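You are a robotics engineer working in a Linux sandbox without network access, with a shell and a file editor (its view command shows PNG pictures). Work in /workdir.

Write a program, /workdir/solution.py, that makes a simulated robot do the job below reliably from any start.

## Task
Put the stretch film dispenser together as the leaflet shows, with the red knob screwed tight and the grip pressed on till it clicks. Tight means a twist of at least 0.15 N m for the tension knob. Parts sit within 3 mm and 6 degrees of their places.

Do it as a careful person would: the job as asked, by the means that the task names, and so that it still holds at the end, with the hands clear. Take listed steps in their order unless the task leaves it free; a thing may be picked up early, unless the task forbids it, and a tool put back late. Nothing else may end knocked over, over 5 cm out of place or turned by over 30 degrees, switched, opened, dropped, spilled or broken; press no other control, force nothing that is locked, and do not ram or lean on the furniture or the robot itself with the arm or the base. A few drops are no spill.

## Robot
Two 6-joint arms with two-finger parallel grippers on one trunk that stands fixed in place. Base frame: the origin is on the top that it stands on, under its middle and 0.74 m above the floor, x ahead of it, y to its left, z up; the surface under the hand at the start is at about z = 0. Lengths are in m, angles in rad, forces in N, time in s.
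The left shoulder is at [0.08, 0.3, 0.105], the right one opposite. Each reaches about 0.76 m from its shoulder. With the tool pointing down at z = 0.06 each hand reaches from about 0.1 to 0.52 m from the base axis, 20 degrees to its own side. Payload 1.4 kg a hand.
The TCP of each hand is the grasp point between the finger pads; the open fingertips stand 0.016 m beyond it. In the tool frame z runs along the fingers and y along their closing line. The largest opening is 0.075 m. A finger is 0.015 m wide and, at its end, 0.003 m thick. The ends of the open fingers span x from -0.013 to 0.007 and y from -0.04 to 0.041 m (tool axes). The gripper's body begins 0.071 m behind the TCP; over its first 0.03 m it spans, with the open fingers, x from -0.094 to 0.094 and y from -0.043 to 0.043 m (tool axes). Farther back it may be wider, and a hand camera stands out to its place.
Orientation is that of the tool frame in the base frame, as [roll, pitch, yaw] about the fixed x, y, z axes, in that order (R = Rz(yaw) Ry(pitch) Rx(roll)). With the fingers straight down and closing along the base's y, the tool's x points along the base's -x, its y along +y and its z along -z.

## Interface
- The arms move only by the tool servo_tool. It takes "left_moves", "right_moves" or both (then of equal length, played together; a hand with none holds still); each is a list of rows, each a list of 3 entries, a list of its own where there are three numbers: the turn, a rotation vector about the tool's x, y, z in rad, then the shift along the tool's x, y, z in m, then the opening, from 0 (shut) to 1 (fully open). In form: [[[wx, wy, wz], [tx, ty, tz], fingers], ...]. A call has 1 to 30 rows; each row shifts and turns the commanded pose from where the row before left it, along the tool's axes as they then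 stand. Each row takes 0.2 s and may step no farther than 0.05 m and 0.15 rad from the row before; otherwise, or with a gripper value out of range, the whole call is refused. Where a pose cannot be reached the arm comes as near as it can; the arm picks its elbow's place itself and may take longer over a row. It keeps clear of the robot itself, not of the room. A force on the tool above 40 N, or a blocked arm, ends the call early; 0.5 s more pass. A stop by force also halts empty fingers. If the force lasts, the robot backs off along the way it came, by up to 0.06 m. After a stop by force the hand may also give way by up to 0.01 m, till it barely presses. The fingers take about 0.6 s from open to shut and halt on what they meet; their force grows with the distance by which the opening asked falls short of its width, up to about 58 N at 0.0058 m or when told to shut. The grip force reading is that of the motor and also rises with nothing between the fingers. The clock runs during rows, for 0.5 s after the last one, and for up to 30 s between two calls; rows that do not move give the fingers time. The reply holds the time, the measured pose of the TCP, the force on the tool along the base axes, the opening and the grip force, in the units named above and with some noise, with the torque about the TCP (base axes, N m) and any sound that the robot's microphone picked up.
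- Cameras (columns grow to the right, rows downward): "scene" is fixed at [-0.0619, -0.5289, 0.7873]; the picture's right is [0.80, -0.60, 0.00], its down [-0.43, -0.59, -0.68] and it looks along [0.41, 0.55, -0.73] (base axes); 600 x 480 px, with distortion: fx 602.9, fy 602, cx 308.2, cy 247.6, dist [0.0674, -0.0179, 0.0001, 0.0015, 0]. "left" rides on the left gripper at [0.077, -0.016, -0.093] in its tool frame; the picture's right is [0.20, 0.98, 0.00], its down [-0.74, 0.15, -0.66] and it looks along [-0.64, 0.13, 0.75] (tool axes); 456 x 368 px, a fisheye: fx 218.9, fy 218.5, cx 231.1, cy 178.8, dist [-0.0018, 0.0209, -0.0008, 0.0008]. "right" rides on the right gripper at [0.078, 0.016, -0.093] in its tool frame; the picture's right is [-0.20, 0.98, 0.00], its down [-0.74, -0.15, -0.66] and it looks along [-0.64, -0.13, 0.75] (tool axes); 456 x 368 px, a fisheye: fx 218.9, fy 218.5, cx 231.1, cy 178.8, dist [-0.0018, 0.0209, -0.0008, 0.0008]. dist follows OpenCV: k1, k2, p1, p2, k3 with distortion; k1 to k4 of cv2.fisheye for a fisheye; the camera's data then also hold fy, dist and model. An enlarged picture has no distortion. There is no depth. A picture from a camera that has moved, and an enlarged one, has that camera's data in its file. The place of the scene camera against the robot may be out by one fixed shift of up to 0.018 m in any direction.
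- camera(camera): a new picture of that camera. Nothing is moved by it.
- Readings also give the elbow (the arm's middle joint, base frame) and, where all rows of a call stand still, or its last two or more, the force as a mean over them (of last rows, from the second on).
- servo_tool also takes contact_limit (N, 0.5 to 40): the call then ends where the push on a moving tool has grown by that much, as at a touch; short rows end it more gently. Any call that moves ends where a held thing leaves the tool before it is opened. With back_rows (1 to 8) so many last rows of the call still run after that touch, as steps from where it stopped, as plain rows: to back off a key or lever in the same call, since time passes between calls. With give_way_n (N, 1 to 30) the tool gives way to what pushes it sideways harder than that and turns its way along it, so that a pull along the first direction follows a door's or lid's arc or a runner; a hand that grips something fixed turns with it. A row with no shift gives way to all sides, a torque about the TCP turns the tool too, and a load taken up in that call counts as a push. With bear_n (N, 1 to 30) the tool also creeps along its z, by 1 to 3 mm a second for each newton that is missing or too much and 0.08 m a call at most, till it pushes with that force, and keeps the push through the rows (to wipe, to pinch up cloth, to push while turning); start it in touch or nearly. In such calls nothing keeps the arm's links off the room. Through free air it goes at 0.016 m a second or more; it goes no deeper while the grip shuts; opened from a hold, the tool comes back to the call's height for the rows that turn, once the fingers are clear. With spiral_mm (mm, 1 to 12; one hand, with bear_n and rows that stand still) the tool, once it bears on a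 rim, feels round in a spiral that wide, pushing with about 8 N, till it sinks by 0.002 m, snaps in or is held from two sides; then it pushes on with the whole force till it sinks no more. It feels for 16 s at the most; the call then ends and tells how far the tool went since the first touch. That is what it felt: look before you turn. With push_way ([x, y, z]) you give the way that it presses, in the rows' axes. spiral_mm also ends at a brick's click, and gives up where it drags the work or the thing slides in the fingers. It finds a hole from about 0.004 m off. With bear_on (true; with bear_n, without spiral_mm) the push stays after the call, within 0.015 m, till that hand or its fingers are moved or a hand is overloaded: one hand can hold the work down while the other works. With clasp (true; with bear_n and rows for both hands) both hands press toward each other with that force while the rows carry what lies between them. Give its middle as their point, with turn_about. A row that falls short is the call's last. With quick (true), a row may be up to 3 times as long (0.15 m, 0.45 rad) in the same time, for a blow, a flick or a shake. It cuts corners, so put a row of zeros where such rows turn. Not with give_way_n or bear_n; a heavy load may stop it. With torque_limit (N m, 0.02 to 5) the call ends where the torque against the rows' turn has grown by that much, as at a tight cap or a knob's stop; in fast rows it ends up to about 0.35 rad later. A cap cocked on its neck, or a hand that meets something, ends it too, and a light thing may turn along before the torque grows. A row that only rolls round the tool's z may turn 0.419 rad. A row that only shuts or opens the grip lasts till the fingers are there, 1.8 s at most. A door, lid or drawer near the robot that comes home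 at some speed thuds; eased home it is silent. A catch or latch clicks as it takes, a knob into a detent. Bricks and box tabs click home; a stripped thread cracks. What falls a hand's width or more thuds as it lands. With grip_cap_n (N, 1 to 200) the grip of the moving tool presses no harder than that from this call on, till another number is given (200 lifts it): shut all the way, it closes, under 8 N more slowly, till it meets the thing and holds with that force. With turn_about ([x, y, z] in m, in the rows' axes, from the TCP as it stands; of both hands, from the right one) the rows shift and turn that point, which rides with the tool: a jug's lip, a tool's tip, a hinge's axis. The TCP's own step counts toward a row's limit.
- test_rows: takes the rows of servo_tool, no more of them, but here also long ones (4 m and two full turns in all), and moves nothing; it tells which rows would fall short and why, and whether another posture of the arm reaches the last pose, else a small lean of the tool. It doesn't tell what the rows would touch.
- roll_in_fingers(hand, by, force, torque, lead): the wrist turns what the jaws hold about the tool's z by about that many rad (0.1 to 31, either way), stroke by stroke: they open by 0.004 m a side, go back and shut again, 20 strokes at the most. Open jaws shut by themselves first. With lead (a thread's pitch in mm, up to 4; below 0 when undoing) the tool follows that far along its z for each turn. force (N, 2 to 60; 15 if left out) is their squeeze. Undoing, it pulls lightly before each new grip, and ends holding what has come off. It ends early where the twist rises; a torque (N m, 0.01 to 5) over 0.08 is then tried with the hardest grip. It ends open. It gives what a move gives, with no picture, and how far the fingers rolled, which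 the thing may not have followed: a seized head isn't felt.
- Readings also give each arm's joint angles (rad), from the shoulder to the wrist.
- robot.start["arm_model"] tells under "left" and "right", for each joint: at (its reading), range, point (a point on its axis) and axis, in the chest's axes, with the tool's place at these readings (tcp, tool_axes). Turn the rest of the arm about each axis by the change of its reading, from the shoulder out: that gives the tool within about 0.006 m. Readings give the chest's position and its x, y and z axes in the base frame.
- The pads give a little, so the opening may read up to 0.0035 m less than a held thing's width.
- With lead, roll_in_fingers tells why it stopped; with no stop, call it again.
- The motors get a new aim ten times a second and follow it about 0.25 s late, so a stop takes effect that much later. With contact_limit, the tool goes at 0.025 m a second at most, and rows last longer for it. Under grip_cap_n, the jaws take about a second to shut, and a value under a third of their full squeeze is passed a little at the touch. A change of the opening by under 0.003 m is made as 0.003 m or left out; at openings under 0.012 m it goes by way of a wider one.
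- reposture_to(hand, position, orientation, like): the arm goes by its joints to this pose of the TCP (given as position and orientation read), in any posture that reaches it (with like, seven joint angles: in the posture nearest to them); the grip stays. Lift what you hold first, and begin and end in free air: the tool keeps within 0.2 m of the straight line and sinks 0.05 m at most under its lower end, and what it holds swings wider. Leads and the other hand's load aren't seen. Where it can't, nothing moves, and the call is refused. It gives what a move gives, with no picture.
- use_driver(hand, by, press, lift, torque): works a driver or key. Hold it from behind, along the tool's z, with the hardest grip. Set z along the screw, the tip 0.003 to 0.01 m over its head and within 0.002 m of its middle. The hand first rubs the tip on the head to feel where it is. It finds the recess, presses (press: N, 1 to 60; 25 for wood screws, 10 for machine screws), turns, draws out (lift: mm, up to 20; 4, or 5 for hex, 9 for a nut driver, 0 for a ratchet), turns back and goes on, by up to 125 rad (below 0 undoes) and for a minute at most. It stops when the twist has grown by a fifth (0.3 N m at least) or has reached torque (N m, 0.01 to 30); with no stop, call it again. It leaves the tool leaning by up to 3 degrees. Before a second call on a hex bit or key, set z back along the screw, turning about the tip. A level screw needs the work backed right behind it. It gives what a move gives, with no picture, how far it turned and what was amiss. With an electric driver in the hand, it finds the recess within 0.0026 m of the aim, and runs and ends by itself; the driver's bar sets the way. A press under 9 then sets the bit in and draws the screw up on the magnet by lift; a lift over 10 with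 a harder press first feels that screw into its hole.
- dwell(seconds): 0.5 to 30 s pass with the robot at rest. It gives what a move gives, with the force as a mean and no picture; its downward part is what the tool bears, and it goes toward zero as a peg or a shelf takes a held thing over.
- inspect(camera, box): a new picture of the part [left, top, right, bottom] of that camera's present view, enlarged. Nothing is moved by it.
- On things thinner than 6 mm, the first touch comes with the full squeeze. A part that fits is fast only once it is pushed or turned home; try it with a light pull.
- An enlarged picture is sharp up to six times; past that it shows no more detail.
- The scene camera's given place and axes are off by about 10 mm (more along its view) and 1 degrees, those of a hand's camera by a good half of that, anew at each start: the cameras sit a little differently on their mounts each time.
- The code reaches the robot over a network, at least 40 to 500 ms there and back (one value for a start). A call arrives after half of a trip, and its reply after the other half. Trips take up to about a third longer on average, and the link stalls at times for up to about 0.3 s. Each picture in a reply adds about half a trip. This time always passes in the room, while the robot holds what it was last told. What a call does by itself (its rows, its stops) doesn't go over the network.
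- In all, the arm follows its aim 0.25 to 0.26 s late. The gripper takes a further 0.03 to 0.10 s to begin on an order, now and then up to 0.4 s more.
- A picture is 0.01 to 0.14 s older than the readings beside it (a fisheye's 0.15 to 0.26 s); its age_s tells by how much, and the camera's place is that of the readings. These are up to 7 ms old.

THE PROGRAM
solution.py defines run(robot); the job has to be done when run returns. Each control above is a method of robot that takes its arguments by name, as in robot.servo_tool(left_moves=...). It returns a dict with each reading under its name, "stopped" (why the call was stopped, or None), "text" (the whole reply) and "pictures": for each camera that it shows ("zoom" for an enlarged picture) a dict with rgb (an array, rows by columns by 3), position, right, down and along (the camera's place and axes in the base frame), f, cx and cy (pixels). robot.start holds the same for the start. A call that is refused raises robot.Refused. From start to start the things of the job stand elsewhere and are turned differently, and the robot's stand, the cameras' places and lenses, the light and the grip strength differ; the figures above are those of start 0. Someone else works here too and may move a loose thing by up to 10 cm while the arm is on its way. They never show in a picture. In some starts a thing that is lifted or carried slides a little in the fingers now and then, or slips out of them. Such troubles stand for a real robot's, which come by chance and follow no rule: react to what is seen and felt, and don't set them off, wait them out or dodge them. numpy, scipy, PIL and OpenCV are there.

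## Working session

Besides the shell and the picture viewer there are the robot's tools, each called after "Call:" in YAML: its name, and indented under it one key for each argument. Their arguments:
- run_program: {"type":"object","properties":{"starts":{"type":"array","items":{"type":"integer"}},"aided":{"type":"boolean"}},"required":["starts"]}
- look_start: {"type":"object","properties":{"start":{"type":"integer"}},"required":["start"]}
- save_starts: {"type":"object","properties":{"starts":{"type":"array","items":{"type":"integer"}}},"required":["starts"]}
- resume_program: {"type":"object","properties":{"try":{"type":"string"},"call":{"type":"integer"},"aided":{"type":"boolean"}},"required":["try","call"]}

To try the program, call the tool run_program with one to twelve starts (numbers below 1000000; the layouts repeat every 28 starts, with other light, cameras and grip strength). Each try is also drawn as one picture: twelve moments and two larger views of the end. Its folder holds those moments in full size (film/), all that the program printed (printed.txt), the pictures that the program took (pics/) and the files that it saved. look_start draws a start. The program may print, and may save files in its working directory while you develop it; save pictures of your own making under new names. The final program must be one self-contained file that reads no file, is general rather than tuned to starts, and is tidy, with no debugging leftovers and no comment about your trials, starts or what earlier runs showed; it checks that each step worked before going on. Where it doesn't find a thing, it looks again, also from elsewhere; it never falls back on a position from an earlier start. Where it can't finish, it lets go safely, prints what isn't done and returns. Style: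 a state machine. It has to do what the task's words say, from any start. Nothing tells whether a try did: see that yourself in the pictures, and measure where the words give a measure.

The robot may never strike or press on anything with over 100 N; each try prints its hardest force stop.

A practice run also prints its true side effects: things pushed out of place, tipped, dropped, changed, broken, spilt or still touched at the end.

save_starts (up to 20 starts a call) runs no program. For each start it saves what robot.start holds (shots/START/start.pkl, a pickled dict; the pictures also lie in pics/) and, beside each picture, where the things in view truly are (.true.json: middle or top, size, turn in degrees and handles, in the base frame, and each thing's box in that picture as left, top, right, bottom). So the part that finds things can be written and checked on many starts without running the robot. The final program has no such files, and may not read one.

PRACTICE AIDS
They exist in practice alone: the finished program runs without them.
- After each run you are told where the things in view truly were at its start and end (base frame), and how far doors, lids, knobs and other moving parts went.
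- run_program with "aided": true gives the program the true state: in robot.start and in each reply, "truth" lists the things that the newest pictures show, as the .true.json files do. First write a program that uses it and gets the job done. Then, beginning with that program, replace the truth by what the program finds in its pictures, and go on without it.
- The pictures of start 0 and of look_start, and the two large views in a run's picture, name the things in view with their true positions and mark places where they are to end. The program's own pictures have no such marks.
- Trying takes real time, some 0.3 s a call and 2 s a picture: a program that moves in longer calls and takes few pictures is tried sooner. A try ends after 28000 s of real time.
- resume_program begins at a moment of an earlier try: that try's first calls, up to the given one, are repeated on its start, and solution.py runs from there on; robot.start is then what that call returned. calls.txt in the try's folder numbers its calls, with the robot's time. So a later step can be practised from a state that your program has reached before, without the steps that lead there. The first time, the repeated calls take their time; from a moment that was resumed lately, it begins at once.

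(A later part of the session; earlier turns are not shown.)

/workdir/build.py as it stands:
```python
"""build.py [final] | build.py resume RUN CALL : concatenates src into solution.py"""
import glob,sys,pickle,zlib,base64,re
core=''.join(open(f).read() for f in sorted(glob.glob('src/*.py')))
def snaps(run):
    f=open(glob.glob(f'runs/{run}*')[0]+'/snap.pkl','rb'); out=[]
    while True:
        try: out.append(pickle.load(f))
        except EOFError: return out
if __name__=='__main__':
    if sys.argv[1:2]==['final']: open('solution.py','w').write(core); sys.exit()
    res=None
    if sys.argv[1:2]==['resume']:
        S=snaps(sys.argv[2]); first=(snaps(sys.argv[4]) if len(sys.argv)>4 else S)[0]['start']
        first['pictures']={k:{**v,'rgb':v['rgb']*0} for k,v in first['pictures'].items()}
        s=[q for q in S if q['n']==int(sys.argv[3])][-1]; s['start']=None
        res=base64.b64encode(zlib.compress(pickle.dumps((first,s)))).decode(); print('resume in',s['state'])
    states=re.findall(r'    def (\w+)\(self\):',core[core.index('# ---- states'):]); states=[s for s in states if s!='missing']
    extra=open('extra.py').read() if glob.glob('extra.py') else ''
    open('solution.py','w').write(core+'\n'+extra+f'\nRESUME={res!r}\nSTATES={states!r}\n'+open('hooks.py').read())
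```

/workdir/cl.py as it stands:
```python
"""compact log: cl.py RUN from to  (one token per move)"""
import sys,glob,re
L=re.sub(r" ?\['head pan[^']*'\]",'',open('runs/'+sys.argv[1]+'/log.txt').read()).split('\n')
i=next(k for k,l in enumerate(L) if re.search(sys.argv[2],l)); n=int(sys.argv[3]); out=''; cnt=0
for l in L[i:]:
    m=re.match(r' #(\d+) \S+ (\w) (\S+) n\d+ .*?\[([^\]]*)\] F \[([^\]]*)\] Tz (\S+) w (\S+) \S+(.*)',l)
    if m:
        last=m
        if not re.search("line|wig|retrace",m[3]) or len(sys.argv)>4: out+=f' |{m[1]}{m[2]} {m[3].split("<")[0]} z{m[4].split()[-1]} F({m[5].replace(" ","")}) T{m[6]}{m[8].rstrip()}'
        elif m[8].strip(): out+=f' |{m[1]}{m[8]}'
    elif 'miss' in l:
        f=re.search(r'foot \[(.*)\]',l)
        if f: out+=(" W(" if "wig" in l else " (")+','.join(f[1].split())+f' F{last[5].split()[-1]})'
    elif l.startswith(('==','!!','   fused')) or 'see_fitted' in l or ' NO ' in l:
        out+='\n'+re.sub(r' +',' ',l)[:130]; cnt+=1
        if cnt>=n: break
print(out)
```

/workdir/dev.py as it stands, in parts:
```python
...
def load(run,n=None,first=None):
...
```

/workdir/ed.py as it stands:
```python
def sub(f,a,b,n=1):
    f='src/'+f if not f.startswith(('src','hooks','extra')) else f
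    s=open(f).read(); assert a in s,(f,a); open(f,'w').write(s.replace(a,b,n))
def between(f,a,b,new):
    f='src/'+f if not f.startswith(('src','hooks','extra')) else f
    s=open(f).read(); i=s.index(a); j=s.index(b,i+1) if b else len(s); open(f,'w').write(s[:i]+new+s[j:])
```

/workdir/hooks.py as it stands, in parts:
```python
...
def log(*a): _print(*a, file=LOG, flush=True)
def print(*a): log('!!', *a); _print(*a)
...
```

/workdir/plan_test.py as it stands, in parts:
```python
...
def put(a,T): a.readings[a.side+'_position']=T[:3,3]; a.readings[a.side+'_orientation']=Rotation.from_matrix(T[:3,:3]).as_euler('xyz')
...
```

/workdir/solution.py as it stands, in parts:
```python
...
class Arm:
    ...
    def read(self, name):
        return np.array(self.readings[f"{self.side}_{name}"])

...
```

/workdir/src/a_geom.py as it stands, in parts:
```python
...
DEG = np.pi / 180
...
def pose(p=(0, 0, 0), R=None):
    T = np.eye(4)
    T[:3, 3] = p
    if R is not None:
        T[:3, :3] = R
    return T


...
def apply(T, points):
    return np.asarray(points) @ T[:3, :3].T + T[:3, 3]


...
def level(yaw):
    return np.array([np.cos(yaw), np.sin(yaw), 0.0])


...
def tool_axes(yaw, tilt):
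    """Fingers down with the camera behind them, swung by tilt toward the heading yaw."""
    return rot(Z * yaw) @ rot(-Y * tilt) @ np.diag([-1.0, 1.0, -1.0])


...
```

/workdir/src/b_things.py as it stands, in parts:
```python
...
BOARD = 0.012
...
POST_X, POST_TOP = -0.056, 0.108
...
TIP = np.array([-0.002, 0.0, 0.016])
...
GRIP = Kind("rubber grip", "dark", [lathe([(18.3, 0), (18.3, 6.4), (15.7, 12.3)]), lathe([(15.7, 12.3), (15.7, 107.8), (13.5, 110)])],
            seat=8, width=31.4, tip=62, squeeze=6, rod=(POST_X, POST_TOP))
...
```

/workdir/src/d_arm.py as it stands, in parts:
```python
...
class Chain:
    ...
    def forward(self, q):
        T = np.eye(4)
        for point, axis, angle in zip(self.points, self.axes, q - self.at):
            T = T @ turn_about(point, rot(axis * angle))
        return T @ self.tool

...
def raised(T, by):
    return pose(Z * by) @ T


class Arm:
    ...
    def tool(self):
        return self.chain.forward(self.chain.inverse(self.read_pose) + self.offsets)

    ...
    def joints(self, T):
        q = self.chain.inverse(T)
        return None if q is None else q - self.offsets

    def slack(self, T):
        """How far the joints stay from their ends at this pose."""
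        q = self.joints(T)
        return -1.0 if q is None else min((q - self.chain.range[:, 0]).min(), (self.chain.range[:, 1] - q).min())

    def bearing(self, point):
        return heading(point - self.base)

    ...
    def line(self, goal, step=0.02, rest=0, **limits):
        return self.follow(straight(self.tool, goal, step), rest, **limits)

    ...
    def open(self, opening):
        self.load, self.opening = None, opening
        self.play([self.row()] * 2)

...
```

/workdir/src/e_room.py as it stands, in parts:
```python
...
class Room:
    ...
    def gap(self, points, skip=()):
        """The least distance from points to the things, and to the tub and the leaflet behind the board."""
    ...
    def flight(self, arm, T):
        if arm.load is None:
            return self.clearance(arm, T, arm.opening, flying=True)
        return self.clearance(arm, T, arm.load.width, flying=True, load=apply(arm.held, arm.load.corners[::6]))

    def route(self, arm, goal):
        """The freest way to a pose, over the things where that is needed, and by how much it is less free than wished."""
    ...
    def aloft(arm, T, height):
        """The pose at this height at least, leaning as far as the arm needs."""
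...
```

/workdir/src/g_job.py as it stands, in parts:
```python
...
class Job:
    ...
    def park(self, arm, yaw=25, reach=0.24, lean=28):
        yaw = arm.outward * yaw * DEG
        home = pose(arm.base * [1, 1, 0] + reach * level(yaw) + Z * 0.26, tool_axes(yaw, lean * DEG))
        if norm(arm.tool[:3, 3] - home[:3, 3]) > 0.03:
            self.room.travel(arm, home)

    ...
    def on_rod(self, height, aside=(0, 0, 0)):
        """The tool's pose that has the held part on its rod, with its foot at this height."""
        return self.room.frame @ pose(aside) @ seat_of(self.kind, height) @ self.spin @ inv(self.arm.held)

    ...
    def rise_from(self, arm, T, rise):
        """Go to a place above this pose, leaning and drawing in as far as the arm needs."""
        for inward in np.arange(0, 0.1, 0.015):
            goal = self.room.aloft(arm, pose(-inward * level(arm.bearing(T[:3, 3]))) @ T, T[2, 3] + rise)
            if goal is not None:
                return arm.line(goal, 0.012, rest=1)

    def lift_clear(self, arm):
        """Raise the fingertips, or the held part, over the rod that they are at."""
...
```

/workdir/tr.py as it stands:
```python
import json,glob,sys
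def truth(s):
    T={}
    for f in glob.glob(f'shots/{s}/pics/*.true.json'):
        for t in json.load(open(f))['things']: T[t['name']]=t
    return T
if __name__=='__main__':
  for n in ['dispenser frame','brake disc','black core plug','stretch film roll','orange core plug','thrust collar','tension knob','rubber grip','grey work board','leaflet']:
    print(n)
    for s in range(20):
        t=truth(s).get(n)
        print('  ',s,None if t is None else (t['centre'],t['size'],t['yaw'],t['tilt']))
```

```bash
cd /workdir && python3 - <<'E'
from ed import *
between('g_job.py','''        if kind is GRIP:
            self.rise_from(''','        return self.check_seat','''        if kind is GRIP:
            arm.line(self.on_rod(top + 0.03), 0.012, rest=1)
        else:
            self.lift_clear(arm)
''')
between('g_job.py','    def rise_from','    # ---- states','''    def lift_clear(self, arm):
        """Raise the fingertips, or the held part, over the rod that they are at; elsewhere lean and draw in if need be."""
        T = arm.tool
        low = apply(T, [TIP] if arm.load is None else apply(arm.held, arm.load.corners))[:, 2].min()
        near = self.room.frame is not None and self.room.gap(T[None, :3, 3], self.room.loose) < 0.04
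        rise = max(0.035, BOARD + self.kind.rod_top + 0.02 - low) if near else 0.05
        goals = [] if near and arm.load else [self.room.aloft(arm, pose(-inward * level(arm.bearing(T[:3, 3]))) @ T, T[2, 3] + rise)
                                              for inward in ((0,) if near else (0, 0.02, 0.05))]
        arm.line(next((goal for goal in goals if goal is not None), raised(T, rise)), 0.012, rest=1)

''')
E
cat > t2.py <<'E'
from dev import *
from plan_test import put
for run,n in (('017_start11',565),('017_start8',544),('017_start2',476),('017_start3',0),('017_start5',0),('017_start6',0)):
    if not n: n=int([l for l in open(f'runs/{run}/log.txt') if 'open<thread' in l][-1].split()[0][1:])
    job,D=load(run,n); arm=job.right; room=job.room
    put(arm,arm.chain.forward(arm.joints(job.on_rod(POST_TOP+.03)))); arm.load=None; arm.opening=GRIP.opening; room.fitted.append(GRIP)
    yaw=arm.outward*25*DEG; home=pose(arm.base*[1,1,0]+.24*level(yaw)+Z*.26,tool_axes(yaw,28*DEG)); p,l=room.route(arm,home); print(run,round(arm.slack(arm.tool),2),p and len(p),round(l,3),p and round(min(room.flight(arm,U) for U in p),3))
E
python3 t2.py; python3 build.py
```

```text
017_start11 0.16 42 -0.007 0.032
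017_start8 0.64 39 -0.005 0.03
017_start2 0.66 36 -0.006 0.031
017_start3 0.74 36 -0.003 -0.01
017_start5 0.68 36 -0.005 0.03
017_start6 0.81 37 -0.007 0.032
```

```bash
cd /workdir && cat >> t2.py <<'E'
    if run=='017_start3': print([round(room.flight(arm,U)*1e3) for U in [arm.tool]+p][:12],arm.tool[:3],room.loose.keys(),[k.name for k in room.fitted],job.kind.name)
E
python3 t2.py | sed -n 4,8p | cut -c1-300; python3 cl.py 017_start3 "== thread rubber" 5 | cut -c1-400
```

```text
017_start3 0.74 36 -0.003 -0.01
[54, 41, 34, 34, 40, 37, 40, 50, 65, 82, 101, 118] [[ 0.  -0.9  0.4  0.3]
 [ 0.   0.4  0.9  0.1]
 [-1.  -0.   0.   0.2]] dict_keys([]) ['brake disc', 'black core plug', 'stretch film roll', 'orange core plug', 'thrust collar', 'tension knob', 'rubber grip'] rubber grip
017_start5 0.68 36 -0.005 0.03

== thread rubber grip right call 492 cpu 76 |493r travel z255.7 F(2.3,1.2,0.4) T-0.04 |494r travel z195.7 F(0.7,-0.9,-0.9) T-0.01 |495l travel z207.4 F(0.6,0.6,-0.1) T0.04 (-55.1,1.1,123.2 F-0.5)
 fused [-57.3 -1.3 118.9] [0.3 0.8] middle [-57. -0.5 173.9] truly [-56. 0. 174.] 2 (-55.7,-0.6,119.4 F1.5) (-56.5,0.9,115.5 F0.4) (-54.4,-0.1,111.3 F0.9) (-56.4,-0.1,108.9 F1.5) (-55.8,0.1,105.9 F0.0) (-57.1,0.,100.9 F0.0) (-56.3,0.4,99.6 F0.5) (-55.5,1.6,98.4 F1.0) (-55.7,0.9,84.8 F-2.3) (-56.,1.2,75.5 F2.6) (-54.1,5.9,75.1 F1.9) |514r open z129.4 F(0.1,-0.3,-1.2) T0.02
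== check_seat rubber grip right call 515 cpu 79
517_see_fitted ok 0.87 n155 left rubber grip -0.3 [0.269, 0.116, 0.077] 0
== choose rubber grip right call 517 cpu 80
```

```bash
cd /workdir && cat >> t2.py <<'E'
    if run=='017_start3':
        print([round(room.flight(arm,U)*1e3) for U in p][12:]); U=p[-1]; print(U[:3,3]*1e3,arm.slack(U),np.degrees(arm.joints(U)),np.degrees(arm.offsets))
E
python3 t2.py | sed -n 8,10p | cut -c1-300
```

```text
[107, 103, 101, 99, 99, 100, 103, 107, 113, 128, 130, 132, 134, 136, 138, 140, 143, 141, 138, 136, 135, 108, 49, -10]
[ 277.6 -401.5  260. ] 0.06022266515973529 [-26.7 -15.4  87.   84.5  91.   -1.2] [ 1.7  0.5 -0.  -4.5 -1.   1.1]
017_start5 0.68 36 -0.005 0.03
```

```bash
cd /workdir && python3 - <<'E'
from ed import *
sub('g_job.py','home = pose(arm.base * [1, 1, 0] + reach * level(yaw) + Z * 0.26, tool_axes(yaw, lean * DEG))','home = self.room.aloft(arm, pose(arm.base * [1, 1, 0] + reach * level(yaw), tool_axes(yaw, lean * DEG)), 0.26)')
E
python3 build.py && python3 -c "import ast;ast.parse(open('solution.py').read())"
```

```text
(no output)
```

Call:
run_program:
  starts: [1,7,9,10,12,13,14,15,16,17,18,19]
  aided: true

```text
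start 1: the program ran to its end; ended at 1012 s after 508 calls; force stops 0; side effects: none; picture: runs/018_start1/film.png
truly, at the start (base frame, m): brake disc middle [0.448, 0.207, 0.017], turned -178.0 degrees; black core plug middle [0.381, 0.43, 0.026], turned -124.0 degrees; stretch film roll middle [0.425, 0.32, 0.062], turned 7.0 degrees; orange core plug middle [0.459, -0.227, 0.027], turned 0.0 degrees; thrust collar middle [0.461, -0.022, 0.017], turned -99.0 degrees; tension knob middle [0.295, -0.28, 0.025], turned 61.0 degrees; rubber grip middle [0.445, -0.493, 0.017], turned -94.0 degrees; orange t-shirt middle [0.602, -0.355, 0.04], its own corners (two of the hem, then the upper outer ends) [[0.558, -0.361, 0.006], [0.603, -0.363, 0.005], [0.657, -0.433, 0.005], [0.589, -0.245, 0.005]], the middle of its top edge [0.649, -0.34, 0.006], 19% lying open; white clothes tub middle [0.604, -0.348, 0.038], turned -90.0 degrees; grey work board middle [0.325, 0.05, 0.009], turned -90.0 degrees; bundle of card pads middle [0.606, 0.57, 0.014], turned -87.0 degrees; dispenser frame middle [0.325, 0.115, 0.09], turned -180.0 degrees; leaflet middle [0.599, 0.08, 0.133], turned -90.0 degrees
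truly, at the end (base frame, m): brake disc middle [0.367, 0.115, 0.024], turned 163.0 degrees; black core plug middle [0.368, 0.114, 0.042], turned 172.0 degrees; stretch film roll middle [0.368, 0.115, 0.085], turned -22.0 degrees; orange core plug middle [0.368, 0.114, 0.129], turned 71.0 degrees; thrust collar middle [0.368, 0.114, 0.148], turned -133.0 degrees; tension knob middle [0.367, 0.114, 0.165], turned 82.0 degrees; rubber grip middle [0.269, 0.116, 0.075], turned 135.0 degrees; dispenser frame middle [0.325, 0.115, 0.09], turned 179.0 degrees; orange t-shirt middle [0.602, -0.355, 0.04], its own corners (two of the hem, then the upper outer ends) [[0.558, -0.361, 0.006], [0.603, -0.363, 0.005], [0.657, -0.433, 0.005], [0.589, -0.245, 0.005]], the middle of its top edge [0.649, -0.34, 0.006], 19% lying open; white clothes tub middle [0.604, -0.348, 0.038], turned -90.0 degrees; grey work board middle [0.325, 0.05, 0.009], turned -90.0 degrees; bundle of card pads middle [0.606, 0.57, 0.014], turned -87.0 degrees
The dispenser is put together.

start 7: the program ran to its end; ended at 1141 s after 642 calls; force stops 0; side effects: none; picture: runs/018_start7/film.png
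truly, at the start (base frame, m): brake disc middle [0.305, 0.2, 0.017], turned -90.0 degrees; black core plug middle [0.425, 0.353, 0.026], turned 103.0 degrees; stretch film roll middle [0.402, 0.247, 0.062], turned 158.0 degrees; orange core plug middle [0.381, -0.412, 0.027], turned -98.0 degrees; thrust collar middle [0.456, -0.178, 0.017], turned -113.0 degrees; tension knob middle [0.395, -0.254, 0.025], turned 18.0 degrees; rubber grip middle [0.394, -0.334, 0.029], turned 126.0 degrees; orange t-shirt middle [0.597, -0.397, 0.04], its own corners (two of the hem, then the upper outer ends) [[0.553, -0.404, 0.006], [0.598, -0.405, 0.005], [0.652, -0.475, 0.005], [0.584, -0.287, 0.005]], the middle of its top edge [0.644, -0.382, 0.006], 19% lying open; white clothes tub middle [0.599, -0.39, 0.038], turned -90.0 degrees; dispenser frame middle [0.325, 0.065, 0.09], turned -180.0 degrees; grey work board middle [0.325, 0.0, 0.009], turned -90.0 degrees; bundle of card pads middle [0.606, 0.52, 0.014], turned -87.0 degrees; leaflet middle [0.599, 0.03, 0.133], turned -90.0 degrees
truly, at the end (base frame, m): brake disc middle [0.367, 0.064, 0.024], turned -99.0 degrees; black core plug middle [0.367, 0.064, 0.042], turned 80.0 degrees; stretch film roll middle [0.367, 0.065, 0.085], turned 123.0 degrees; orange core plug middle [0.367, 0.065, 0.129], turned -44.0 degrees; thrust collar middle [0.368, 0.064, 0.148], turned -59.0 degrees; tension knob middle [0.367, 0.064, 0.165], turned -19.0 degrees; rubber grip middle [0.269, 0.066, 0.075], turned 128.0 degrees; orange t-shirt middle [0.597, -0.397, 0.04], its own corners (two of the hem, then the upper outer ends) [[0.553, -0.404, 0.006], [0.598, -0.405, 0.005], [0.652, -0.475, 0.005], [0.584, -0.287, 0.005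]], the middle of its top edge [0.644, -0.382, 0.006], 19% lying open; dispenser frame middle [0.325, 0.065, 0.09], turned 179.0 degrees; white clothes tub middle [0.599, -0.39, 0.038], turned -90.0 degrees; bundle of card pads middle [0.606, 0.52, 0.014], turned -87.0 degrees
The dispenser is put together.

start 9: the program ran to its end; ended at 979 s after 511 calls; force stops 0; side effects: none; picture: runs/018_start9/film.png
truly, at the start (base frame, m): brake disc middle [0.437, -0.029, 0.017], turned -92.0 degrees; black core plug middle [0.325, 0.35, 0.026], turned -90.0 degrees; stretch film roll middle [0.41, 0.411, 0.062], turned 141.0 degrees; orange core plug middle [0.422, -0.352, 0.027], turned -144.0 degrees; thrust collar middle [0.368, 0.017, 0.017], turned 31.0 degrees; tension knob middle [0.29, -0.259, 0.025], turned 40.0 degrees; rubber grip middle [0.366, -0.208, 0.029], turned 60.0 degrees; dispenser frame middle [0.325, 0.115, 0.09], turned -180.0 degrees; orange t-shirt middle [0.601, -0.354, 0.04], its own corners (two of the hem, then the upper outer ends) [[0.557, -0.36, 0.006], [0.602, -0.361, 0.005], [0.656, -0.431, 0.005], [0.587, -0.243, 0.005]], the middle of its top edge [0.647, -0.338, 0.006], 19% lying open; white clothes tub middle [0.602, -0.346, 0.038], turned -90.0 degrees; grey work board middle [0.325, 0.05, 0.009], turned -90.0 degrees; leaflet middle [0.599, 0.08, 0.133], turned -90.0 degrees; bundle of card pads middle [0.606, 0.57, 0.014], turned -87.0 degrees
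truly, at the end (base frame, m): black core plug middle [0.368, 0.115, 0.042], turned -138.0 degrees; stretch film roll middle [0.368, 0.115, 0.085], turned 93.0 degrees; orange core plug middle [0.368, 0.115, 0.129], turned -79.0 degrees; thrust collar middle [0.368, 0.114, 0.148], turned 63.0 degrees; tension knob middle [0.367, 0.114, 0.165], turned 44.0 degrees; rubber grip middle [0.269, 0.116, 0.075], turned -159.0 degrees; dispenser frame middle [0.325, 0.115, 0.09], turned 179.0 degrees; orange t-shirt middle [0.601, -0.354, 0.04], its own corners (two of the hem, then the upper outer ends) [[0.557, -0.36, 0.006], [0.602, -0.361, 0.005], [0.656, -0.431, 0.005], [0.587, -0.243, 0.005]], the middle of its top edge [0.647, -0.338, 0.006], 19% lying open; white clothes tub middle [0.602, -0.346, 0.038], turned -90.0 degrees; grey work board middle [0.325, 0.05, 0.009], turned -90.0 degrees; bundle of card pads middle [0.606, 0.57, 0.014], turned -87.0 degrees
Setback: there is too little room round the brake disc
Setback: the tension knob is not in the hand
The dispenser is put together.

start 10: the program ran to its end; ended at 1020 s after 513 calls; force stops 0; side effects: none; picture: runs/018_start10/film.png
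truly, at the start (base frame, m): brake disc middle [0.433, 0.203, 0.017], turned -75.0 degrees; black core plug middle [0.398, 0.4, 0.026], turned 45.0 degrees; stretch film roll middle [0.419, 0.306, 0.062], turned -90.0 degrees; orange core plug middle [0.303, -0.256, 0.027], turned 7.0 degrees; thrust collar middle [0.431, -0.1, 0.017], turned -117.0 degrees; tension knob middle [0.359, -0.361, 0.025], turned 162.0 degrees; rubber grip middle [0.442, -0.316, 0.029], turned -139.0 degrees; dispenser frame middle [0.325, 0.115, 0.09], turned 180.0 degrees; orange t-shirt middle [0.597, -0.347, 0.04], its own corners (two of the hem, then the upper outer ends) [[0.553, -0.354, 0.006], [0.598, -0.355, 0.005], [0.652, -0.425, 0.005], [0.584, -0.237, 0.005]], the middle of its top edge [0.644, -0.332, 0.006], 19% lying open; white clothes tub middle [0.599, -0.34, 0.038], turned -90.0 degrees; grey work board middle [0.325, 0.05, 0.009], turned -90.0 degrees; leaflet middle [0.599, 0.08, 0.133], turned -90.0 degrees; bundle of card pads middle [0.606, 0.57, 0.014], turned -87.0 degrees
truly, at the end (base frame, m): black core plug middle [0.368, 0.115, 0.042], turned 74.0 degrees; stretch film roll middle [0.368, 0.115, 0.085], turned -121.0 degrees; orange core plug middle [0.368, 0.115, 0.129], turned 76.0 degrees; thrust collar middle [0.368, 0.115, 0.148], turned -91.0 degrees; tension knob middle [0.367, 0.114, 0.165], turned -141.0 degrees; rubber grip middle [0.269, 0.116, 0.075], turned -135.0 degrees; dispenser frame middle [0.325, 0.115, 0.09], turned 179.0 degrees; orange t-shirt middle [0.597, -0.347, 0.04], its own corners (two of the hem, then the upper outer ends) [[0.553, -0.354, 0.006], [0.598, -0.355, 0.005], [0.652, -0.425, 0.005], [0.584, -0.237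, 0.005]], the middle of its top edge [0.644, -0.332, 0.006], 19% lying open; white clothes tub middle [0.599, -0.34, 0.038], turned -90.0 degrees; grey work board middle [0.325, 0.05, 0.009], turned -90.0 degrees; bundle of card pads middle [0.606, 0.57, 0.014], turned -87.0 degrees
Setback: the thrust collar is not in the hand
The dispenser is put together.

start 12: the program ran to its end; ended at 1727 s after 1426 calls; force stops 0; side effects: none; picture: runs/018_start12/film.png
truly, at the start (base frame, m): brake disc middle [0.459, 0.012, 0.017], turned 174.0 degrees; black core plug middle [0.325, 0.35, 0.026], turned -90.0 degrees; stretch film roll middle [0.439, 0.303, 0.062], turned 65.0 degrees; orange core plug middle [0.324, -0.209, 0.027], turned -160.0 degrees; thrust collar middle [0.342, 0.004, 0.017], turned -150.0 degrees; tension knob middle [0.314, -0.349, 0.025], turned 165.0 degrees; rubber grip middle [0.438, -0.376, 0.027], turned -28.0 degrees; dispenser frame middle [0.325, 0.115, 0.09], turned -180.0 degrees; orange t-shirt middle [0.604, -0.37, 0.04], its own corners (two of the hem, then the upper outer ends) [[0.56, -0.377, 0.006], [0.605, -0.377, 0.005], [0.66, -0.446, 0.005], [0.588, -0.26, 0.005]], the middle of its top edge [0.65, -0.353, 0.006], 19% lying open; white clothes tub middle [0.605, -0.362, 0.038], turned -89.0 degrees; grey work board middle [0.325, 0.05, 0.009], turned -90.0 degrees; leaflet middle [0.599, 0.08, 0.133], turned -90.0 degrees; bundle of card pads middle [0.606, 0.57, 0.014], turned -87.0 degrees
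truly, at the end (base frame, m): black core plug middle [0.37, 0.114, 0.042], turned -138.0 degrees; stretch film roll middle [0.37, 0.114, 0.085], turned -76.0 degrees; orange core plug middle [0.37, 0.114, 0.129], turned -133.0 degrees; thrust collar middle [0.37, 0.115, 0.148], turned -157.0 degrees; tension knob middle [0.37, 0.114, 0.165], turned -153.0 degrees; rubber grip middle [0.272, 0.114, 0.075], turned -34.0 degrees; dispenser frame middle [0.328, 0.114, 0.09], turned 180.0 degrees; orange t-shirt middle [0.604, -0.37, 0.04], its own corners (two of the hem, then the upper outer ends) [[0.56, -0.377, 0.006], [0.605, -0.377, 0.005], [0.66, -0.446, 0.005], [0.588, -0.26, 0.005]], the middle of its top edge [0.65, -0.353, 0.006], 19% lying open; white clothes tub middle [0.605, -0.362, 0.038], turned -89.0 degrees; grey work board middle [0.327, 0.048, 0.009], turned -90.0 degrees; bundle of card pads middle [0.606, 0.57, 0.014], turned -87.0 degrees
Setback: the stretch film roll does not sit well in the hand
Setback: the stretch film roll does not go onto its rod
Setback: the stretch film roll does not go onto its rod
Setback: the stretch film roll does not go onto its rod
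Setback: the stretch film roll does not go onto its rod
Setback: the stretch film roll does not go onto its rod
Setback: the stretch film roll does not go onto its rod
Setback: the stretch film roll does not go onto its rod
Setback: the stretch film roll does not go onto its rod
The dispenser is put together.

start 13: the program ran to its end; ended at 913 s after 508 calls; force stops 0; side effects: none; picture: runs/018_start13/film.png
truly, at the start (base frame, m): brake disc middle [0.405, 0.096, 0.017], turned 47.0 degrees; black core plug middle [0.325, 0.45, 0.026], turned -90.0 degrees; stretch film roll middle [0.441, 0.404, 0.062], turned -154.0 degrees; orange core plug middle [0.328, -0.149, 0.027], turned 14.0 degrees; thrust collar middle [0.322, 0.011, 0.017], turned -98.0 degrees; tension knob middle [0.416, -0.27, 0.025], turned 0.0 degrees; rubber grip middle [0.397, -0.2, 0.029], turned 11.0 degrees; orange t-shirt middle [0.597, -0.247, 0.04], its own corners (two of the hem, then the upper outer ends) [[0.553, -0.254, 0.006], [0.598, -0.255, 0.005], [0.652, -0.325, 0.005], [0.584, -0.137, 0.005]], the middle of its top edge [0.644, -0.232, 0.006], 19% lying open; white clothes tub middle [0.599, -0.24, 0.038], turned -90.0 degrees; dispenser frame middle [0.325, 0.215, 0.09], turned -180.0 degrees; grey work board middle [0.325, 0.15, 0.009], turned -90.0 degrees; bundle of card pads middle [0.606, 0.67, 0.014], turned -87.0 degrees
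truly, at the end (base frame, m): black core plug middle [0.367, 0.215, 0.042], turned -78.0 degrees; stretch film roll middle [0.367, 0.215, 0.085], turned -178.0 degrees; orange core plug middle [0.367, 0.215, 0.129], turned 52.0 degrees; thrust collar middle [0.368, 0.216, 0.148], turned -83.0 degrees; tension knob middle [0.367, 0.215, 0.165], turned 57.0 degrees; rubber grip middle [0.269, 0.216, 0.075], turned -162.0 degrees; dispenser frame middle [0.325, 0.216, 0.09], turned 180.0 degrees; grey work board middle [0.325, 0.15, 0.009], turned -90.0 degrees; orange t-shirt middle [0.597, -0.247, 0.04], its own corners (two of the hem, then the upper outer ends) [[0.553, -0.254, 0.006], [0.598, -0.255, 0.005], [0.652, -0.325, 0.005], [0.584, -0.137, 0.005]], the middle of its top edge [0.644, -0.232, 0.006], 19% lying open; white clothes tub middle [0.599, -0.24, 0.038], turned -90.0 degrees; leaflet middle [0.599, 0.18, 0.133], turned -90.0 degrees
Setback: the black core plug was not seen where it had been
Setback: something is in the way of the left fingers
Setback: something is in the way of the left fingers
The dispenser is put together.

start 14: the program ran to its end; ended at 937 s after 527 calls; force stops 0; side effects: none; picture: runs/018_start14/film.png
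truly, at the start (base frame, m): brake disc middle [0.305, 0.25, 0.017], turned -90.0 degrees; black core plug middle [0.325, 0.35, 0.026], turned -90.0 degrees; stretch film roll middle [0.41, 0.343, 0.062], turned 110.0 degrees; orange core plug middle [0.434, -0.265, 0.027], turned -133.0 degrees; thrust collar middle [0.296, 0.035, 0.017], turned 69.0 degrees; tension knob middle [0.298, -0.326, 0.025], turned -48.0 degrees; rubber grip middle [0.346, -0.252, 0.029], turned 88.0 degrees; dispenser frame middle [0.325, 0.115, 0.09], turned -180.0 degrees; orange t-shirt middle [0.603, -0.335, 0.04], its own corners (two of the hem, then the upper outer ends) [[0.559, -0.342, 0.006], [0.604, -0.342, 0.005], [0.66, -0.411, 0.005], [0.587, -0.225, 0.005]], the middle of its top edge [0.649, -0.318, 0.006], 19% lying open; white clothes tub middle [0.604, -0.327, 0.038], turned -89.0 degrees; grey work board middle [0.325, 0.05, 0.009], turned -90.0 degrees; leaflet middle [0.599, 0.08, 0.133], turned -90.0 degrees; bundle of card pads middle [0.606, 0.57, 0.014], turned -87.0 degrees
truly, at the end (base frame, m): brake disc middle [0.367, 0.114, 0.024], turned -94.0 degrees; black core plug middle [0.368, 0.114, 0.042], turned -130.0 degrees; stretch film roll middle [0.368, 0.114, 0.085], turned 68.0 degrees; orange core plug middle [0.368, 0.114, 0.129], turned -66.0 degrees; thrust collar middle [0.368, 0.114, 0.148], turned -22.0 degrees; tension knob middle [0.367, 0.114, 0.165], turned -24.0 degrees; rubber grip middle [0.269, 0.116, 0.075], turned -163.0 degrees; dispenser frame middle [0.325, 0.115, 0.09], turned 179.0 degrees; orange t-shirt middle [0.603, -0.335, 0.04], its own corners (two of the hem, then the upper outer ends) [[0.559, -0.342, 0.006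], [0.604, -0.342, 0.005], [0.66, -0.411, 0.005], [0.587, -0.225, 0.005]], the middle of its top edge [0.649, -0.318, 0.006], 19% lying open; white clothes tub middle [0.604, -0.327, 0.038], turned -89.0 degrees; grey work board middle [0.325, 0.05, 0.009], turned -90.0 degrees; bundle of card pads middle [0.606, 0.57, 0.014], turned -87.0 degrees
The dispenser is put together.

start 15: the program ran to its end; ended at 968 s after 565 calls; force stops 0; side effects: none; picture: runs/018_start15/film.png
truly, at the start (base frame, m): brake disc middle [0.419, 0.202, 0.017], turned -177.0 degrees; black core plug middle [0.381, 0.421, 0.026], turned 126.0 degrees; stretch film roll middle [0.415, 0.275, 0.062], turned -90.0 degrees; orange core plug middle [0.357, -0.27, 0.027], turned 74.0 degrees; thrust collar middle [0.32, 0.003, 0.017], turned -112.0 degrees; tension knob middle [0.39, -0.358, 0.025], turned -146.0 degrees; rubber grip middle [0.457, -0.256, 0.029], turned -122.0 degrees; orange t-shirt middle [0.597, -0.347, 0.04], its own corners (two of the hem, then the upper outer ends) [[0.553, -0.354, 0.006], [0.598, -0.355, 0.005], [0.652, -0.425, 0.005], [0.584, -0.237, 0.005]], the middle of its top edge [0.644, -0.332, 0.006], 19% lying open; white clothes tub middle [0.599, -0.34, 0.038], turned -90.0 degrees; grey work board middle [0.325, 0.05, 0.009], turned -90.0 degrees; bundle of card pads middle [0.606, 0.57, 0.014], turned -87.0 degrees; dispenser frame middle [0.325, 0.115, 0.09], turned -180.0 degrees; leaflet middle [0.599, 0.08, 0.133], turned -90.0 degrees
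truly, at the end (base frame, m): black core plug middle [0.367, 0.115, 0.042], turned 78.0 degrees; stretch film roll middle [0.367, 0.115, 0.085], turned -127.0 degrees; orange core plug middle [0.367, 0.114, 0.129], turned 134.0 degrees; thrust collar middle [0.368, 0.114, 0.148], turned -106.0 degrees; tension knob middle [0.367, 0.114, 0.165], turned -76.0 degrees; rubber grip middle [0.269, 0.115, 0.075], turned -136.0 degrees; dispenser frame middle [0.325, 0.114, 0.09], turned 180.0 degrees; orange t-shirt middle [0.597, -0.347, 0.04], its own corners (two of the hem, then the upper outer ends) [[0.553, -0.354, 0.006], [0.598, -0.355, 0.005], [0.652, -0.425, 0.005], [0.584, -0.237, 0.005]], the middle of its top edge [0.644, -0.332, 0.006], 19% lying open; white clothes tub middle [0.599, -0.34, 0.038], turned -90.0 degrees; grey work board middle [0.325, 0.05, 0.009], turned -90.0 degrees; bundle of card pads middle [0.606, 0.57, 0.014], turned -87.0 degrees
Setback: the brake disc is not in the hand
Setback: the rubber grip was not seen where it had been
Setback: the rubber grip was not seen where it had been
The dispenser is put together.

start 16: the program ran to its end; ended at 981 s after 554 calls; force stops 0; side effects: none; picture: runs/018_start16/film.png
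truly, at the start (base frame, m): brake disc middle [0.382, 0.164, 0.017], turned -111.0 degrees; black core plug middle [0.325, 0.3, 0.026], turned -90.0 degrees; stretch film roll middle [0.407, 0.299, 0.062], turned 160.0 degrees; orange core plug middle [0.374, -0.414, 0.027], turned -70.0 degrees; thrust collar middle [0.468, 0.086, 0.017], turned -61.0 degrees; tension knob middle [0.426, -0.227, 0.025], turned 26.0 degrees; rubber grip middle [0.328, -0.303, 0.029], turned 46.0 degrees; orange t-shirt middle [0.599, -0.401, 0.04], its own corners (two of the hem, then the upper outer ends) [[0.555, -0.407, 0.006], [0.6, -0.408, 0.005], [0.654, -0.478, 0.005], [0.587, -0.29, 0.005]], the middle of its top edge [0.646, -0.385, 0.006], 19% lying open; white clothes tub middle [0.601, -0.393, 0.038], turned -90.0 degrees; dispenser frame middle [0.325, 0.065, 0.09], turned -180.0 degrees; bundle of card pads middle [0.606, 0.52, 0.014], turned -87.0 degrees; grey work board middle [0.325, 0.0, 0.009], turned -90.0 degrees; leaflet middle [0.599, 0.03, 0.133], turned -90.0 degrees
truly, at the end (base frame, m): brake disc middle [0.367, 0.064, 0.024], turned -121.0 degrees; black core plug middle [0.367, 0.064, 0.042], turned -143.0 degrees; stretch film roll middle [0.367, 0.064, 0.085], turned 127.0 degrees; orange core plug middle [0.367, 0.064, 0.129], turned 21.0 degrees; thrust collar middle [0.368, 0.064, 0.148], turned -29.0 degrees; tension knob middle [0.367, 0.064, 0.165], turned -35.0 degrees; rubber grip middle [0.269, 0.066, 0.075], turned -171.0 degrees; dispenser frame middle [0.325, 0.065, 0.09], turned 179.0 degrees; orange t-shirt middle [0.599, -0.401, 0.04], its own corners (two of the hem, then the upper outer ends) [[0.555, -0.407, 0.006],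 [0.6, -0.408, 0.005], [0.654, -0.478, 0.005], [0.587, -0.29, 0.005]], the middle of its top edge [0.646, -0.385, 0.006], 19% lying open; white clothes tub middle [0.601, -0.393, 0.038], turned -90.0 degrees; bundle of card pads middle [0.606, 0.52, 0.014], turned -87.0 degrees
The dispenser is put together.

start 17: the program ran to its end; ended at 2277 s after 1066 calls; force stops 0; side effects: none; picture: runs/018_start17/film.png
truly, at the start (base frame, m): brake disc middle [0.46, 0.131, 0.017], turned 95.0 degrees; black core plug middle [0.415, 0.367, 0.026], turned -1.0 degrees; stretch film roll middle [0.437, 0.281, 0.062], turned -109.0 degrees; orange core plug middle [0.446, -0.349, 0.027], turned 79.0 degrees; thrust collar middle [0.463, -0.049, 0.017], turned 77.0 degrees; tension knob middle [0.372, -0.18, 0.025], turned 52.0 degrees; rubber grip middle [0.361, -0.335, 0.029], turned -151.0 degrees; dispenser frame middle [0.325, 0.115, 0.09], turned -180.0 degrees; orange t-shirt middle [0.597, -0.347, 0.04], its own corners (two of the hem, then the upper outer ends) [[0.553, -0.354, 0.006], [0.598, -0.355, 0.005], [0.652, -0.425, 0.005], [0.584, -0.237, 0.005]], the middle of its top edge [0.644, -0.332, 0.006], 19% lying open; white clothes tub middle [0.599, -0.34, 0.038], turned -90.0 degrees; grey work board middle [0.325, 0.05, 0.009], turned -90.0 degrees; leaflet middle [0.599, 0.08, 0.133], turned -90.0 degrees; bundle of card pads middle [0.606, 0.57, 0.014], turned -87.0 degrees
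truly, at the end (base frame, m): brake disc middle [0.368, 0.115, 0.024], turned 86.0 degrees; black core plug middle [0.367, 0.115, 0.042], turned 38.0 degrees; stretch film roll middle [0.368, 0.114, 0.085], turned -146.0 degrees; orange core plug middle [0.367, 0.115, 0.129], turned 156.0 degrees; thrust collar middle [0.368, 0.115, 0.148], turned 70.0 degrees; tension knob middle [0.298, 0.034, 0.031], turned 88.0 degrees; rubber grip middle [0.356, -0.326, 0.029], turned 122.0 degrees; orange t-shirt middle [0.597, -0.347, 0.04], its own corners (two of the hem, then the upper outer ends) [[0.553, -0.354, 0.006], [0.598, -0.355, 0.005], [0.652, -0.425, 0.005], [0.584, -0.237, 0.005]], the middle of its top edge [0.644, -0.332, 0.006], 19% lying open; dispenser frame middle [0.325, 0.115, 0.09], turned 180.0 degrees; white clothes tub middle [0.599, -0.34, 0.038], turned -90.0 degrees; grey work board middle [0.325, 0.05, 0.009], turned -90.0 degrees
Setback: the tension knob is not in the hand
Setback: the tension knob was not seen where it had been
Setback: the tension knob was not seen where it had been
Setback: the tension knob was not seen where it had been
Setback: the tension knob was not seen where it had been
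Setback: the tension knob was not seen where it had been
Setback: the tension knob was not seen where it had been
Setback: the tension knob was not seen where it had been
Setback: the tension knob was not seen where it had been
Setback: the tension knob was not seen where it had been
Setback: the tension knob was not seen where it had been
Setback: the tension knob was not seen where it had been
Setback: the tension knob was not seen where it had been
Setback: the tension knob was not seen where it had been
Setback: the tension knob was not seen where it had been
Setback: the tension knob was not seen where it had been
Setback: the tension knob was not seen where it had been
Setback: the tension knob was not seen where it had been
Setback: the tension knob was not seen where it had been
Setback: the tension knob was not seen where it had been
Setback: the tension knob was not seen where it had been
Not done: the tension knob is not fitted; the rubber grip is not fitted; the knob is not tight; the grip has not clicked

start 18: the program ran to its end; ended at 991 s after 521 calls; force stops 0; side effects: none; picture: runs/018_start18/film.png
truly, at the start (base frame, m): brake disc middle [0.454, 0.128, 0.017], turned -18.0 degrees; black core plug middle [0.39, 0.392, 0.026], turned 2.0 degrees; stretch film roll middle [0.421, 0.293, 0.062], turned 100.0 degrees; orange core plug middle [0.446, -0.186, 0.027], turned -135.0 degrees; thrust collar middle [0.426, 0.042, 0.017], turned -111.0 degrees; tension knob middle [0.369, -0.179, 0.025], turned 12.0 degrees; rubber grip middle [0.385, -0.324, 0.029], turned -34.0 degrees; dispenser frame middle [0.325, 0.115, 0.09], turned -180.0 degrees; orange t-shirt middle [0.597, -0.347, 0.04], its own corners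 (two of the hem, then the upper outer ends) [[0.553, -0.354, 0.006], [0.598, -0.355, 0.005], [0.652, -0.425, 0.005], [0.584, -0.237, 0.005]], the middle of its top edge [0.644, -0.332, 0.006], 19% lying open; white clothes tub middle [0.599, -0.34, 0.038], turned -90.0 degrees; grey work board middle [0.325, 0.05, 0.009], turned -90.0 degrees; leaflet middle [0.599, 0.08, 0.133], turned -90.0 degrees; bundle of card pads middle [0.606, 0.57, 0.014], turned -87.0 degrees
truly, at the end (base frame, m): brake disc middle [0.367, 0.115, 0.024], turned -21.0 degrees; black core plug middle [0.366, 0.115, 0.042], turned 13.0 degrees; stretch film roll middle [0.367, 0.115, 0.085], turned 68.0 degrees; orange core plug middle [0.367, 0.114, 0.129], turned -107.0 degrees; thrust collar middle [0.368, 0.114, 0.148], turned -139.0 degrees; tension knob middle [0.367, 0.114, 0.165], turned -15.0 degrees; rubber grip middle [0.269, 0.116, 0.075], turned -165.0 degrees; dispenser frame middle [0.325, 0.115, 0.09], turned 179.0 degrees; orange t-shirt middle [0.597, -0.347, 0.04], its own corners (two of the hem, then the upper outer ends) [[0.553, -0.354, 0.006], [0.598, -0.355, 0.005], [0.652, -0.425, 0.005], [0.584, -0.237, 0.005]], the middle of its top edge [0.644, -0.332, 0.006], 19% lying open; white clothes tub middle [0.599, -0.34, 0.038], turned -90.0 degrees; grey work board middle [0.325, 0.05, 0.009], turned -90.0 degrees
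The dispenser is put together.

start 19: the program ran to its end; ended at 957 s after 501 calls; force stops 0; side effects: none; picture: runs/018_start19/film.png
truly, at the start (base frame, m): brake disc middle [0.305, 0.25, 0.017], turned -90.0 degrees; black core plug middle [0.388, 0.371, 0.026], turned -104.0 degrees; stretch film roll middle [0.415, 0.275, 0.062], turned -90.0 degrees; orange core plug middle [0.371, -0.178, 0.027], turned -176.0 degrees; thrust collar middle [0.433, -0.022, 0.017], turned 139.0 degrees; tension knob middle [0.293, -0.223, 0.025], turned 106.0 degrees; rubber grip middle [0.403, -0.369, 0.028], turned 149.0 degrees; dispenser frame middle [0.325, 0.115, 0.09], turned -180.0 degrees; orange t-shirt middle [0.597, -0.347, 0.04], its own corners (two of the hem, then the upper outer ends) [[0.553, -0.354, 0.006], [0.598, -0.355, 0.005], [0.652, -0.425, 0.005], [0.584, -0.237, 0.005]], the middle of its top edge [0.644, -0.332, 0.006], 19% lying open; white clothes tub middle [0.599, -0.34, 0.038], turned -90.0 degrees; grey work board middle [0.325, 0.05, 0.009], turned -90.0 degrees; leaflet middle [0.599, 0.08, 0.133], turned -90.0 degrees; bundle of card pads middle [0.606, 0.57, 0.014], turned -87.0 degrees
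truly, at the end (base frame, m): black core plug middle [0.367, 0.115, 0.042], turned -83.0 degrees; stretch film roll middle [0.367, 0.115, 0.085], turned -119.0 degrees; orange core plug middle [0.367, 0.114, 0.129], turned -151.0 degrees; thrust collar middle [0.368, 0.114, 0.148], turned 133.0 degrees; tension knob middle [0.367, 0.114, 0.165], turned 101.0 degrees; rubber grip middle [0.269, 0.116, 0.075], turned -178.0 degrees; dispenser frame middle [0.325, 0.115, 0.09], turned 179.0 degrees; orange t-shirt middle [0.597, -0.347, 0.04], its own corners (two of the hem, then the upper outer ends) [[0.553, -0.354, 0.006], [0.598, -0.355, 0.005], [0.652, -0.425, 0.005], [0.584, -0.237, 0.005]], the middle of its top edge [0.644, -0.332, 0.006], 19% lying open; grey work board middle [0.325, 0.05, 0.009], turned -90.0 degrees; white clothes tub middle [0.599, -0.34, 0.038], turned -90.0 degrees; bundle of card pads middle [0.606, 0.57, 0.014], turned -87.0 degrees
Setback: the rubber grip is not in the hand
Setback: there is no free way for the right arm
The dispenser is put together.
```

```bash
cd /workdir && cp solution.py v/sol_018.py && python3 sm.py 018 | sed 's/no:[0-9]*_see_loose/n/g' | cut -c1-520; grep -h "left the\|heard: thud\|heard: [^s]" -B1 -A0 runs/018_*/log.txt | cut -c1-260 | head -24
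```

```text
018_start1 S@49 bra@68 bra@70 bra@72 bla@108 str@147 ora@199 > ora@216 thr@249 ten@281 > ten@297 rub@447 rub@450 w P #503snap | strokes 18 END calls 508 cpu 65.520468417
018_start7 S@64 bra@81 bla@116 str@155 ora@205 > ora@222 thr@255 > thr@274 ten@308 > ten@325 rub@575 no:594_see_frame no:597_see_from_side no:601_see_frame P #637snap | strokes 35 END calls 642 cpu 85.034049649
018_start9 S@41 bra@60 [there is too little room round the brake disc] R bra@63 bla@99 str@136 > str@153 ora@203 > ora@219 thr@254 ten@285 > STOP#299 [the tension knob is not in the hand] R S@299 ten@306 rub@453 no:472_see_frame w P #506snap | strokes 18 END calls 511 cpu 67.055783769
018_start10 S@40 bra@58 bla@95 str@133 ora@183 > ora@202 thr@237 [the thrust collar is not in the hand] R S@248 thr@254 ten@286 > ten@303 rub@453 no:474_see_from_side P #508snap | strokes 18 END calls 513 cpu 64.832426923
018_start12 S@39 bra@56 bla@92 str@129 no:145_see_frame no:146_see_rod no:147_see_frame no:153_see_from_side no:159_see_from_side w [the stretch film roll does not sit well in the hand] R #177thud S@177 str@181 str@185 no:201_see_frame no:208_see_frame no:209_see_rod no:228_see_frame AGAIN no:237_see_frame no:238_see_rod AGAIN no:246_see_frame no:247_see_rod AGAIN no:255_see_frame no:256_see_rod AGAIN no:264_see_frame no:265_see_rod AGAIN no:273_see_frame no:274_see_rod AGAIN no:282_see_frame no:283_see_rod AGAIN [
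018_start13 S@41 bra@58 bla@93 bla@96 bla@98 n n [the black core plug was not seen where it had been] R bla@104 str@142 ora@194 [something is in the way of the left fingers] R ora@207 [something is in the way of the left fingers] R ora@218 thr@251 ten@283 > ten@302 rub@448 w w P #503snap | strokes 18 END calls 508 cpu 64.543153103
018_start14 S@69 bra@87 bla@123 str@160 ora@212 n > ora@230 thr@265 ten@298 > ten@316 rub@465 w w P #522snap | strokes 18 END calls 527 cpu 67.504814643
018_start15 S@39 bra@60 > #71thud [the brake disc is not in the hand] R S@71 bra@76 bla@113 str@148 ora@198 ora@205 > ora@222 thr@258 ten@290 > ten@309 rub@456 n n n n n [the rubber grip was not seen where it had been] R S@467 rub@478 n n n n n [the rubber grip was not seen where it had been] R S@489 rub@500 no:521_see_from_side w w w w w P #560snap | strokes 18 END calls 565 cpu 78.614198983
018_start16 S@43 bra@61 bla@97 str@135 ora@185 n > ora@202 thr@237 ten@268 > ten@287 rub@497 P #549snap | strokes 28 END calls 554 cpu 69.193140429
018_start17 S@41 bra@59 bla@93 str@132 ora@184 > ora@201 thr@236 ten@269 n > ten@286 #300thud [the tension knob is not in the hand] R S@300 ten@331 n n n [the tension knob was not seen where it had been] R S@338 ten@369 n n n [the tension knob was not seen where it had been] R S@376 ten@407 n n [the tension knob was not seen where it had been] R S@414 ten@445 n n n [the tension knob was not seen where it had been] R S@452 ten@483 n n n [the tension knob was not seen where it had been] R S@490 ten@521 n n n [the ten
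018_start18 S@42 bra@60 bla@97 str@134 > str@151 ora@201 > ora@219 thr@254 ten@285 > ten@304 rub@463 w w P #516snap | strokes 20 END calls 521 cpu 67.471731485
018_start19 S@49 bra@67 bla@102 str@141 ora@191 thr@227 ten@264 rub@413 rub@416 STOP#427 [the rubber grip is not in the hand] R S@427 rub@442 [there is no free way for the right arm] R w P #496snap | strokes 18 END calls 501 cpu 64.068422245
176_see_load ok 0.20 n35  left stretch film roll held [45.   0.1 70.2] axis [-38.9   0.1] err [ 71.7 -46.5 -47.5] ttilt 102
 #177 249.2s l open<recover n2  [377.9 112.6 230.1] F [-0.5, -0.2, -0.4] Tz 0.0 w 0.0749 0.1  ['heard: thud']
--
== relay brake disc left call 70 cpu 17
 #71 128.5s l travel<relay n30  [258.1 -86.6 124.7] F [0.0, -0.2, -0.3] Tz 0.0 w 0.0 16.4 stopped in row 30 (left hand): the held thing left the tool; the commanded pose  ['heard: thud']
--
== thread tension knob left call 299 cpu 40
 #300 530.3s l travel<thread n18  [340.9  71.4 209.9] F [1.1, -0.3, 1.1] Tz 0.01 w 0.0 40.7 stopped in row 14 (left hand): the held thing left the tool; the commanded pose  ['heard: thud']
--
== thread rubber grip right call 426 cpu 55
 #427 821.9s r travel<thread n30  [ 397.4 -371.3  166.8] F [1.9, -2.0, 0.7] Tz -0.04 w 0.0167 0.1 stopped in row 5 (right hand): the held thing left the tool; the commanded pose  
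--
== relay tension knob right call 298 cpu 39
 #299 504.6s r travel<relay n20  [265.7 -30.3  72.6] F [-1.4, -1.7, -1.1] Tz -0.02 w 0.0031 0.0 stopped in row 20 (right hand): the held thing left the tool; the commanded pose 
```

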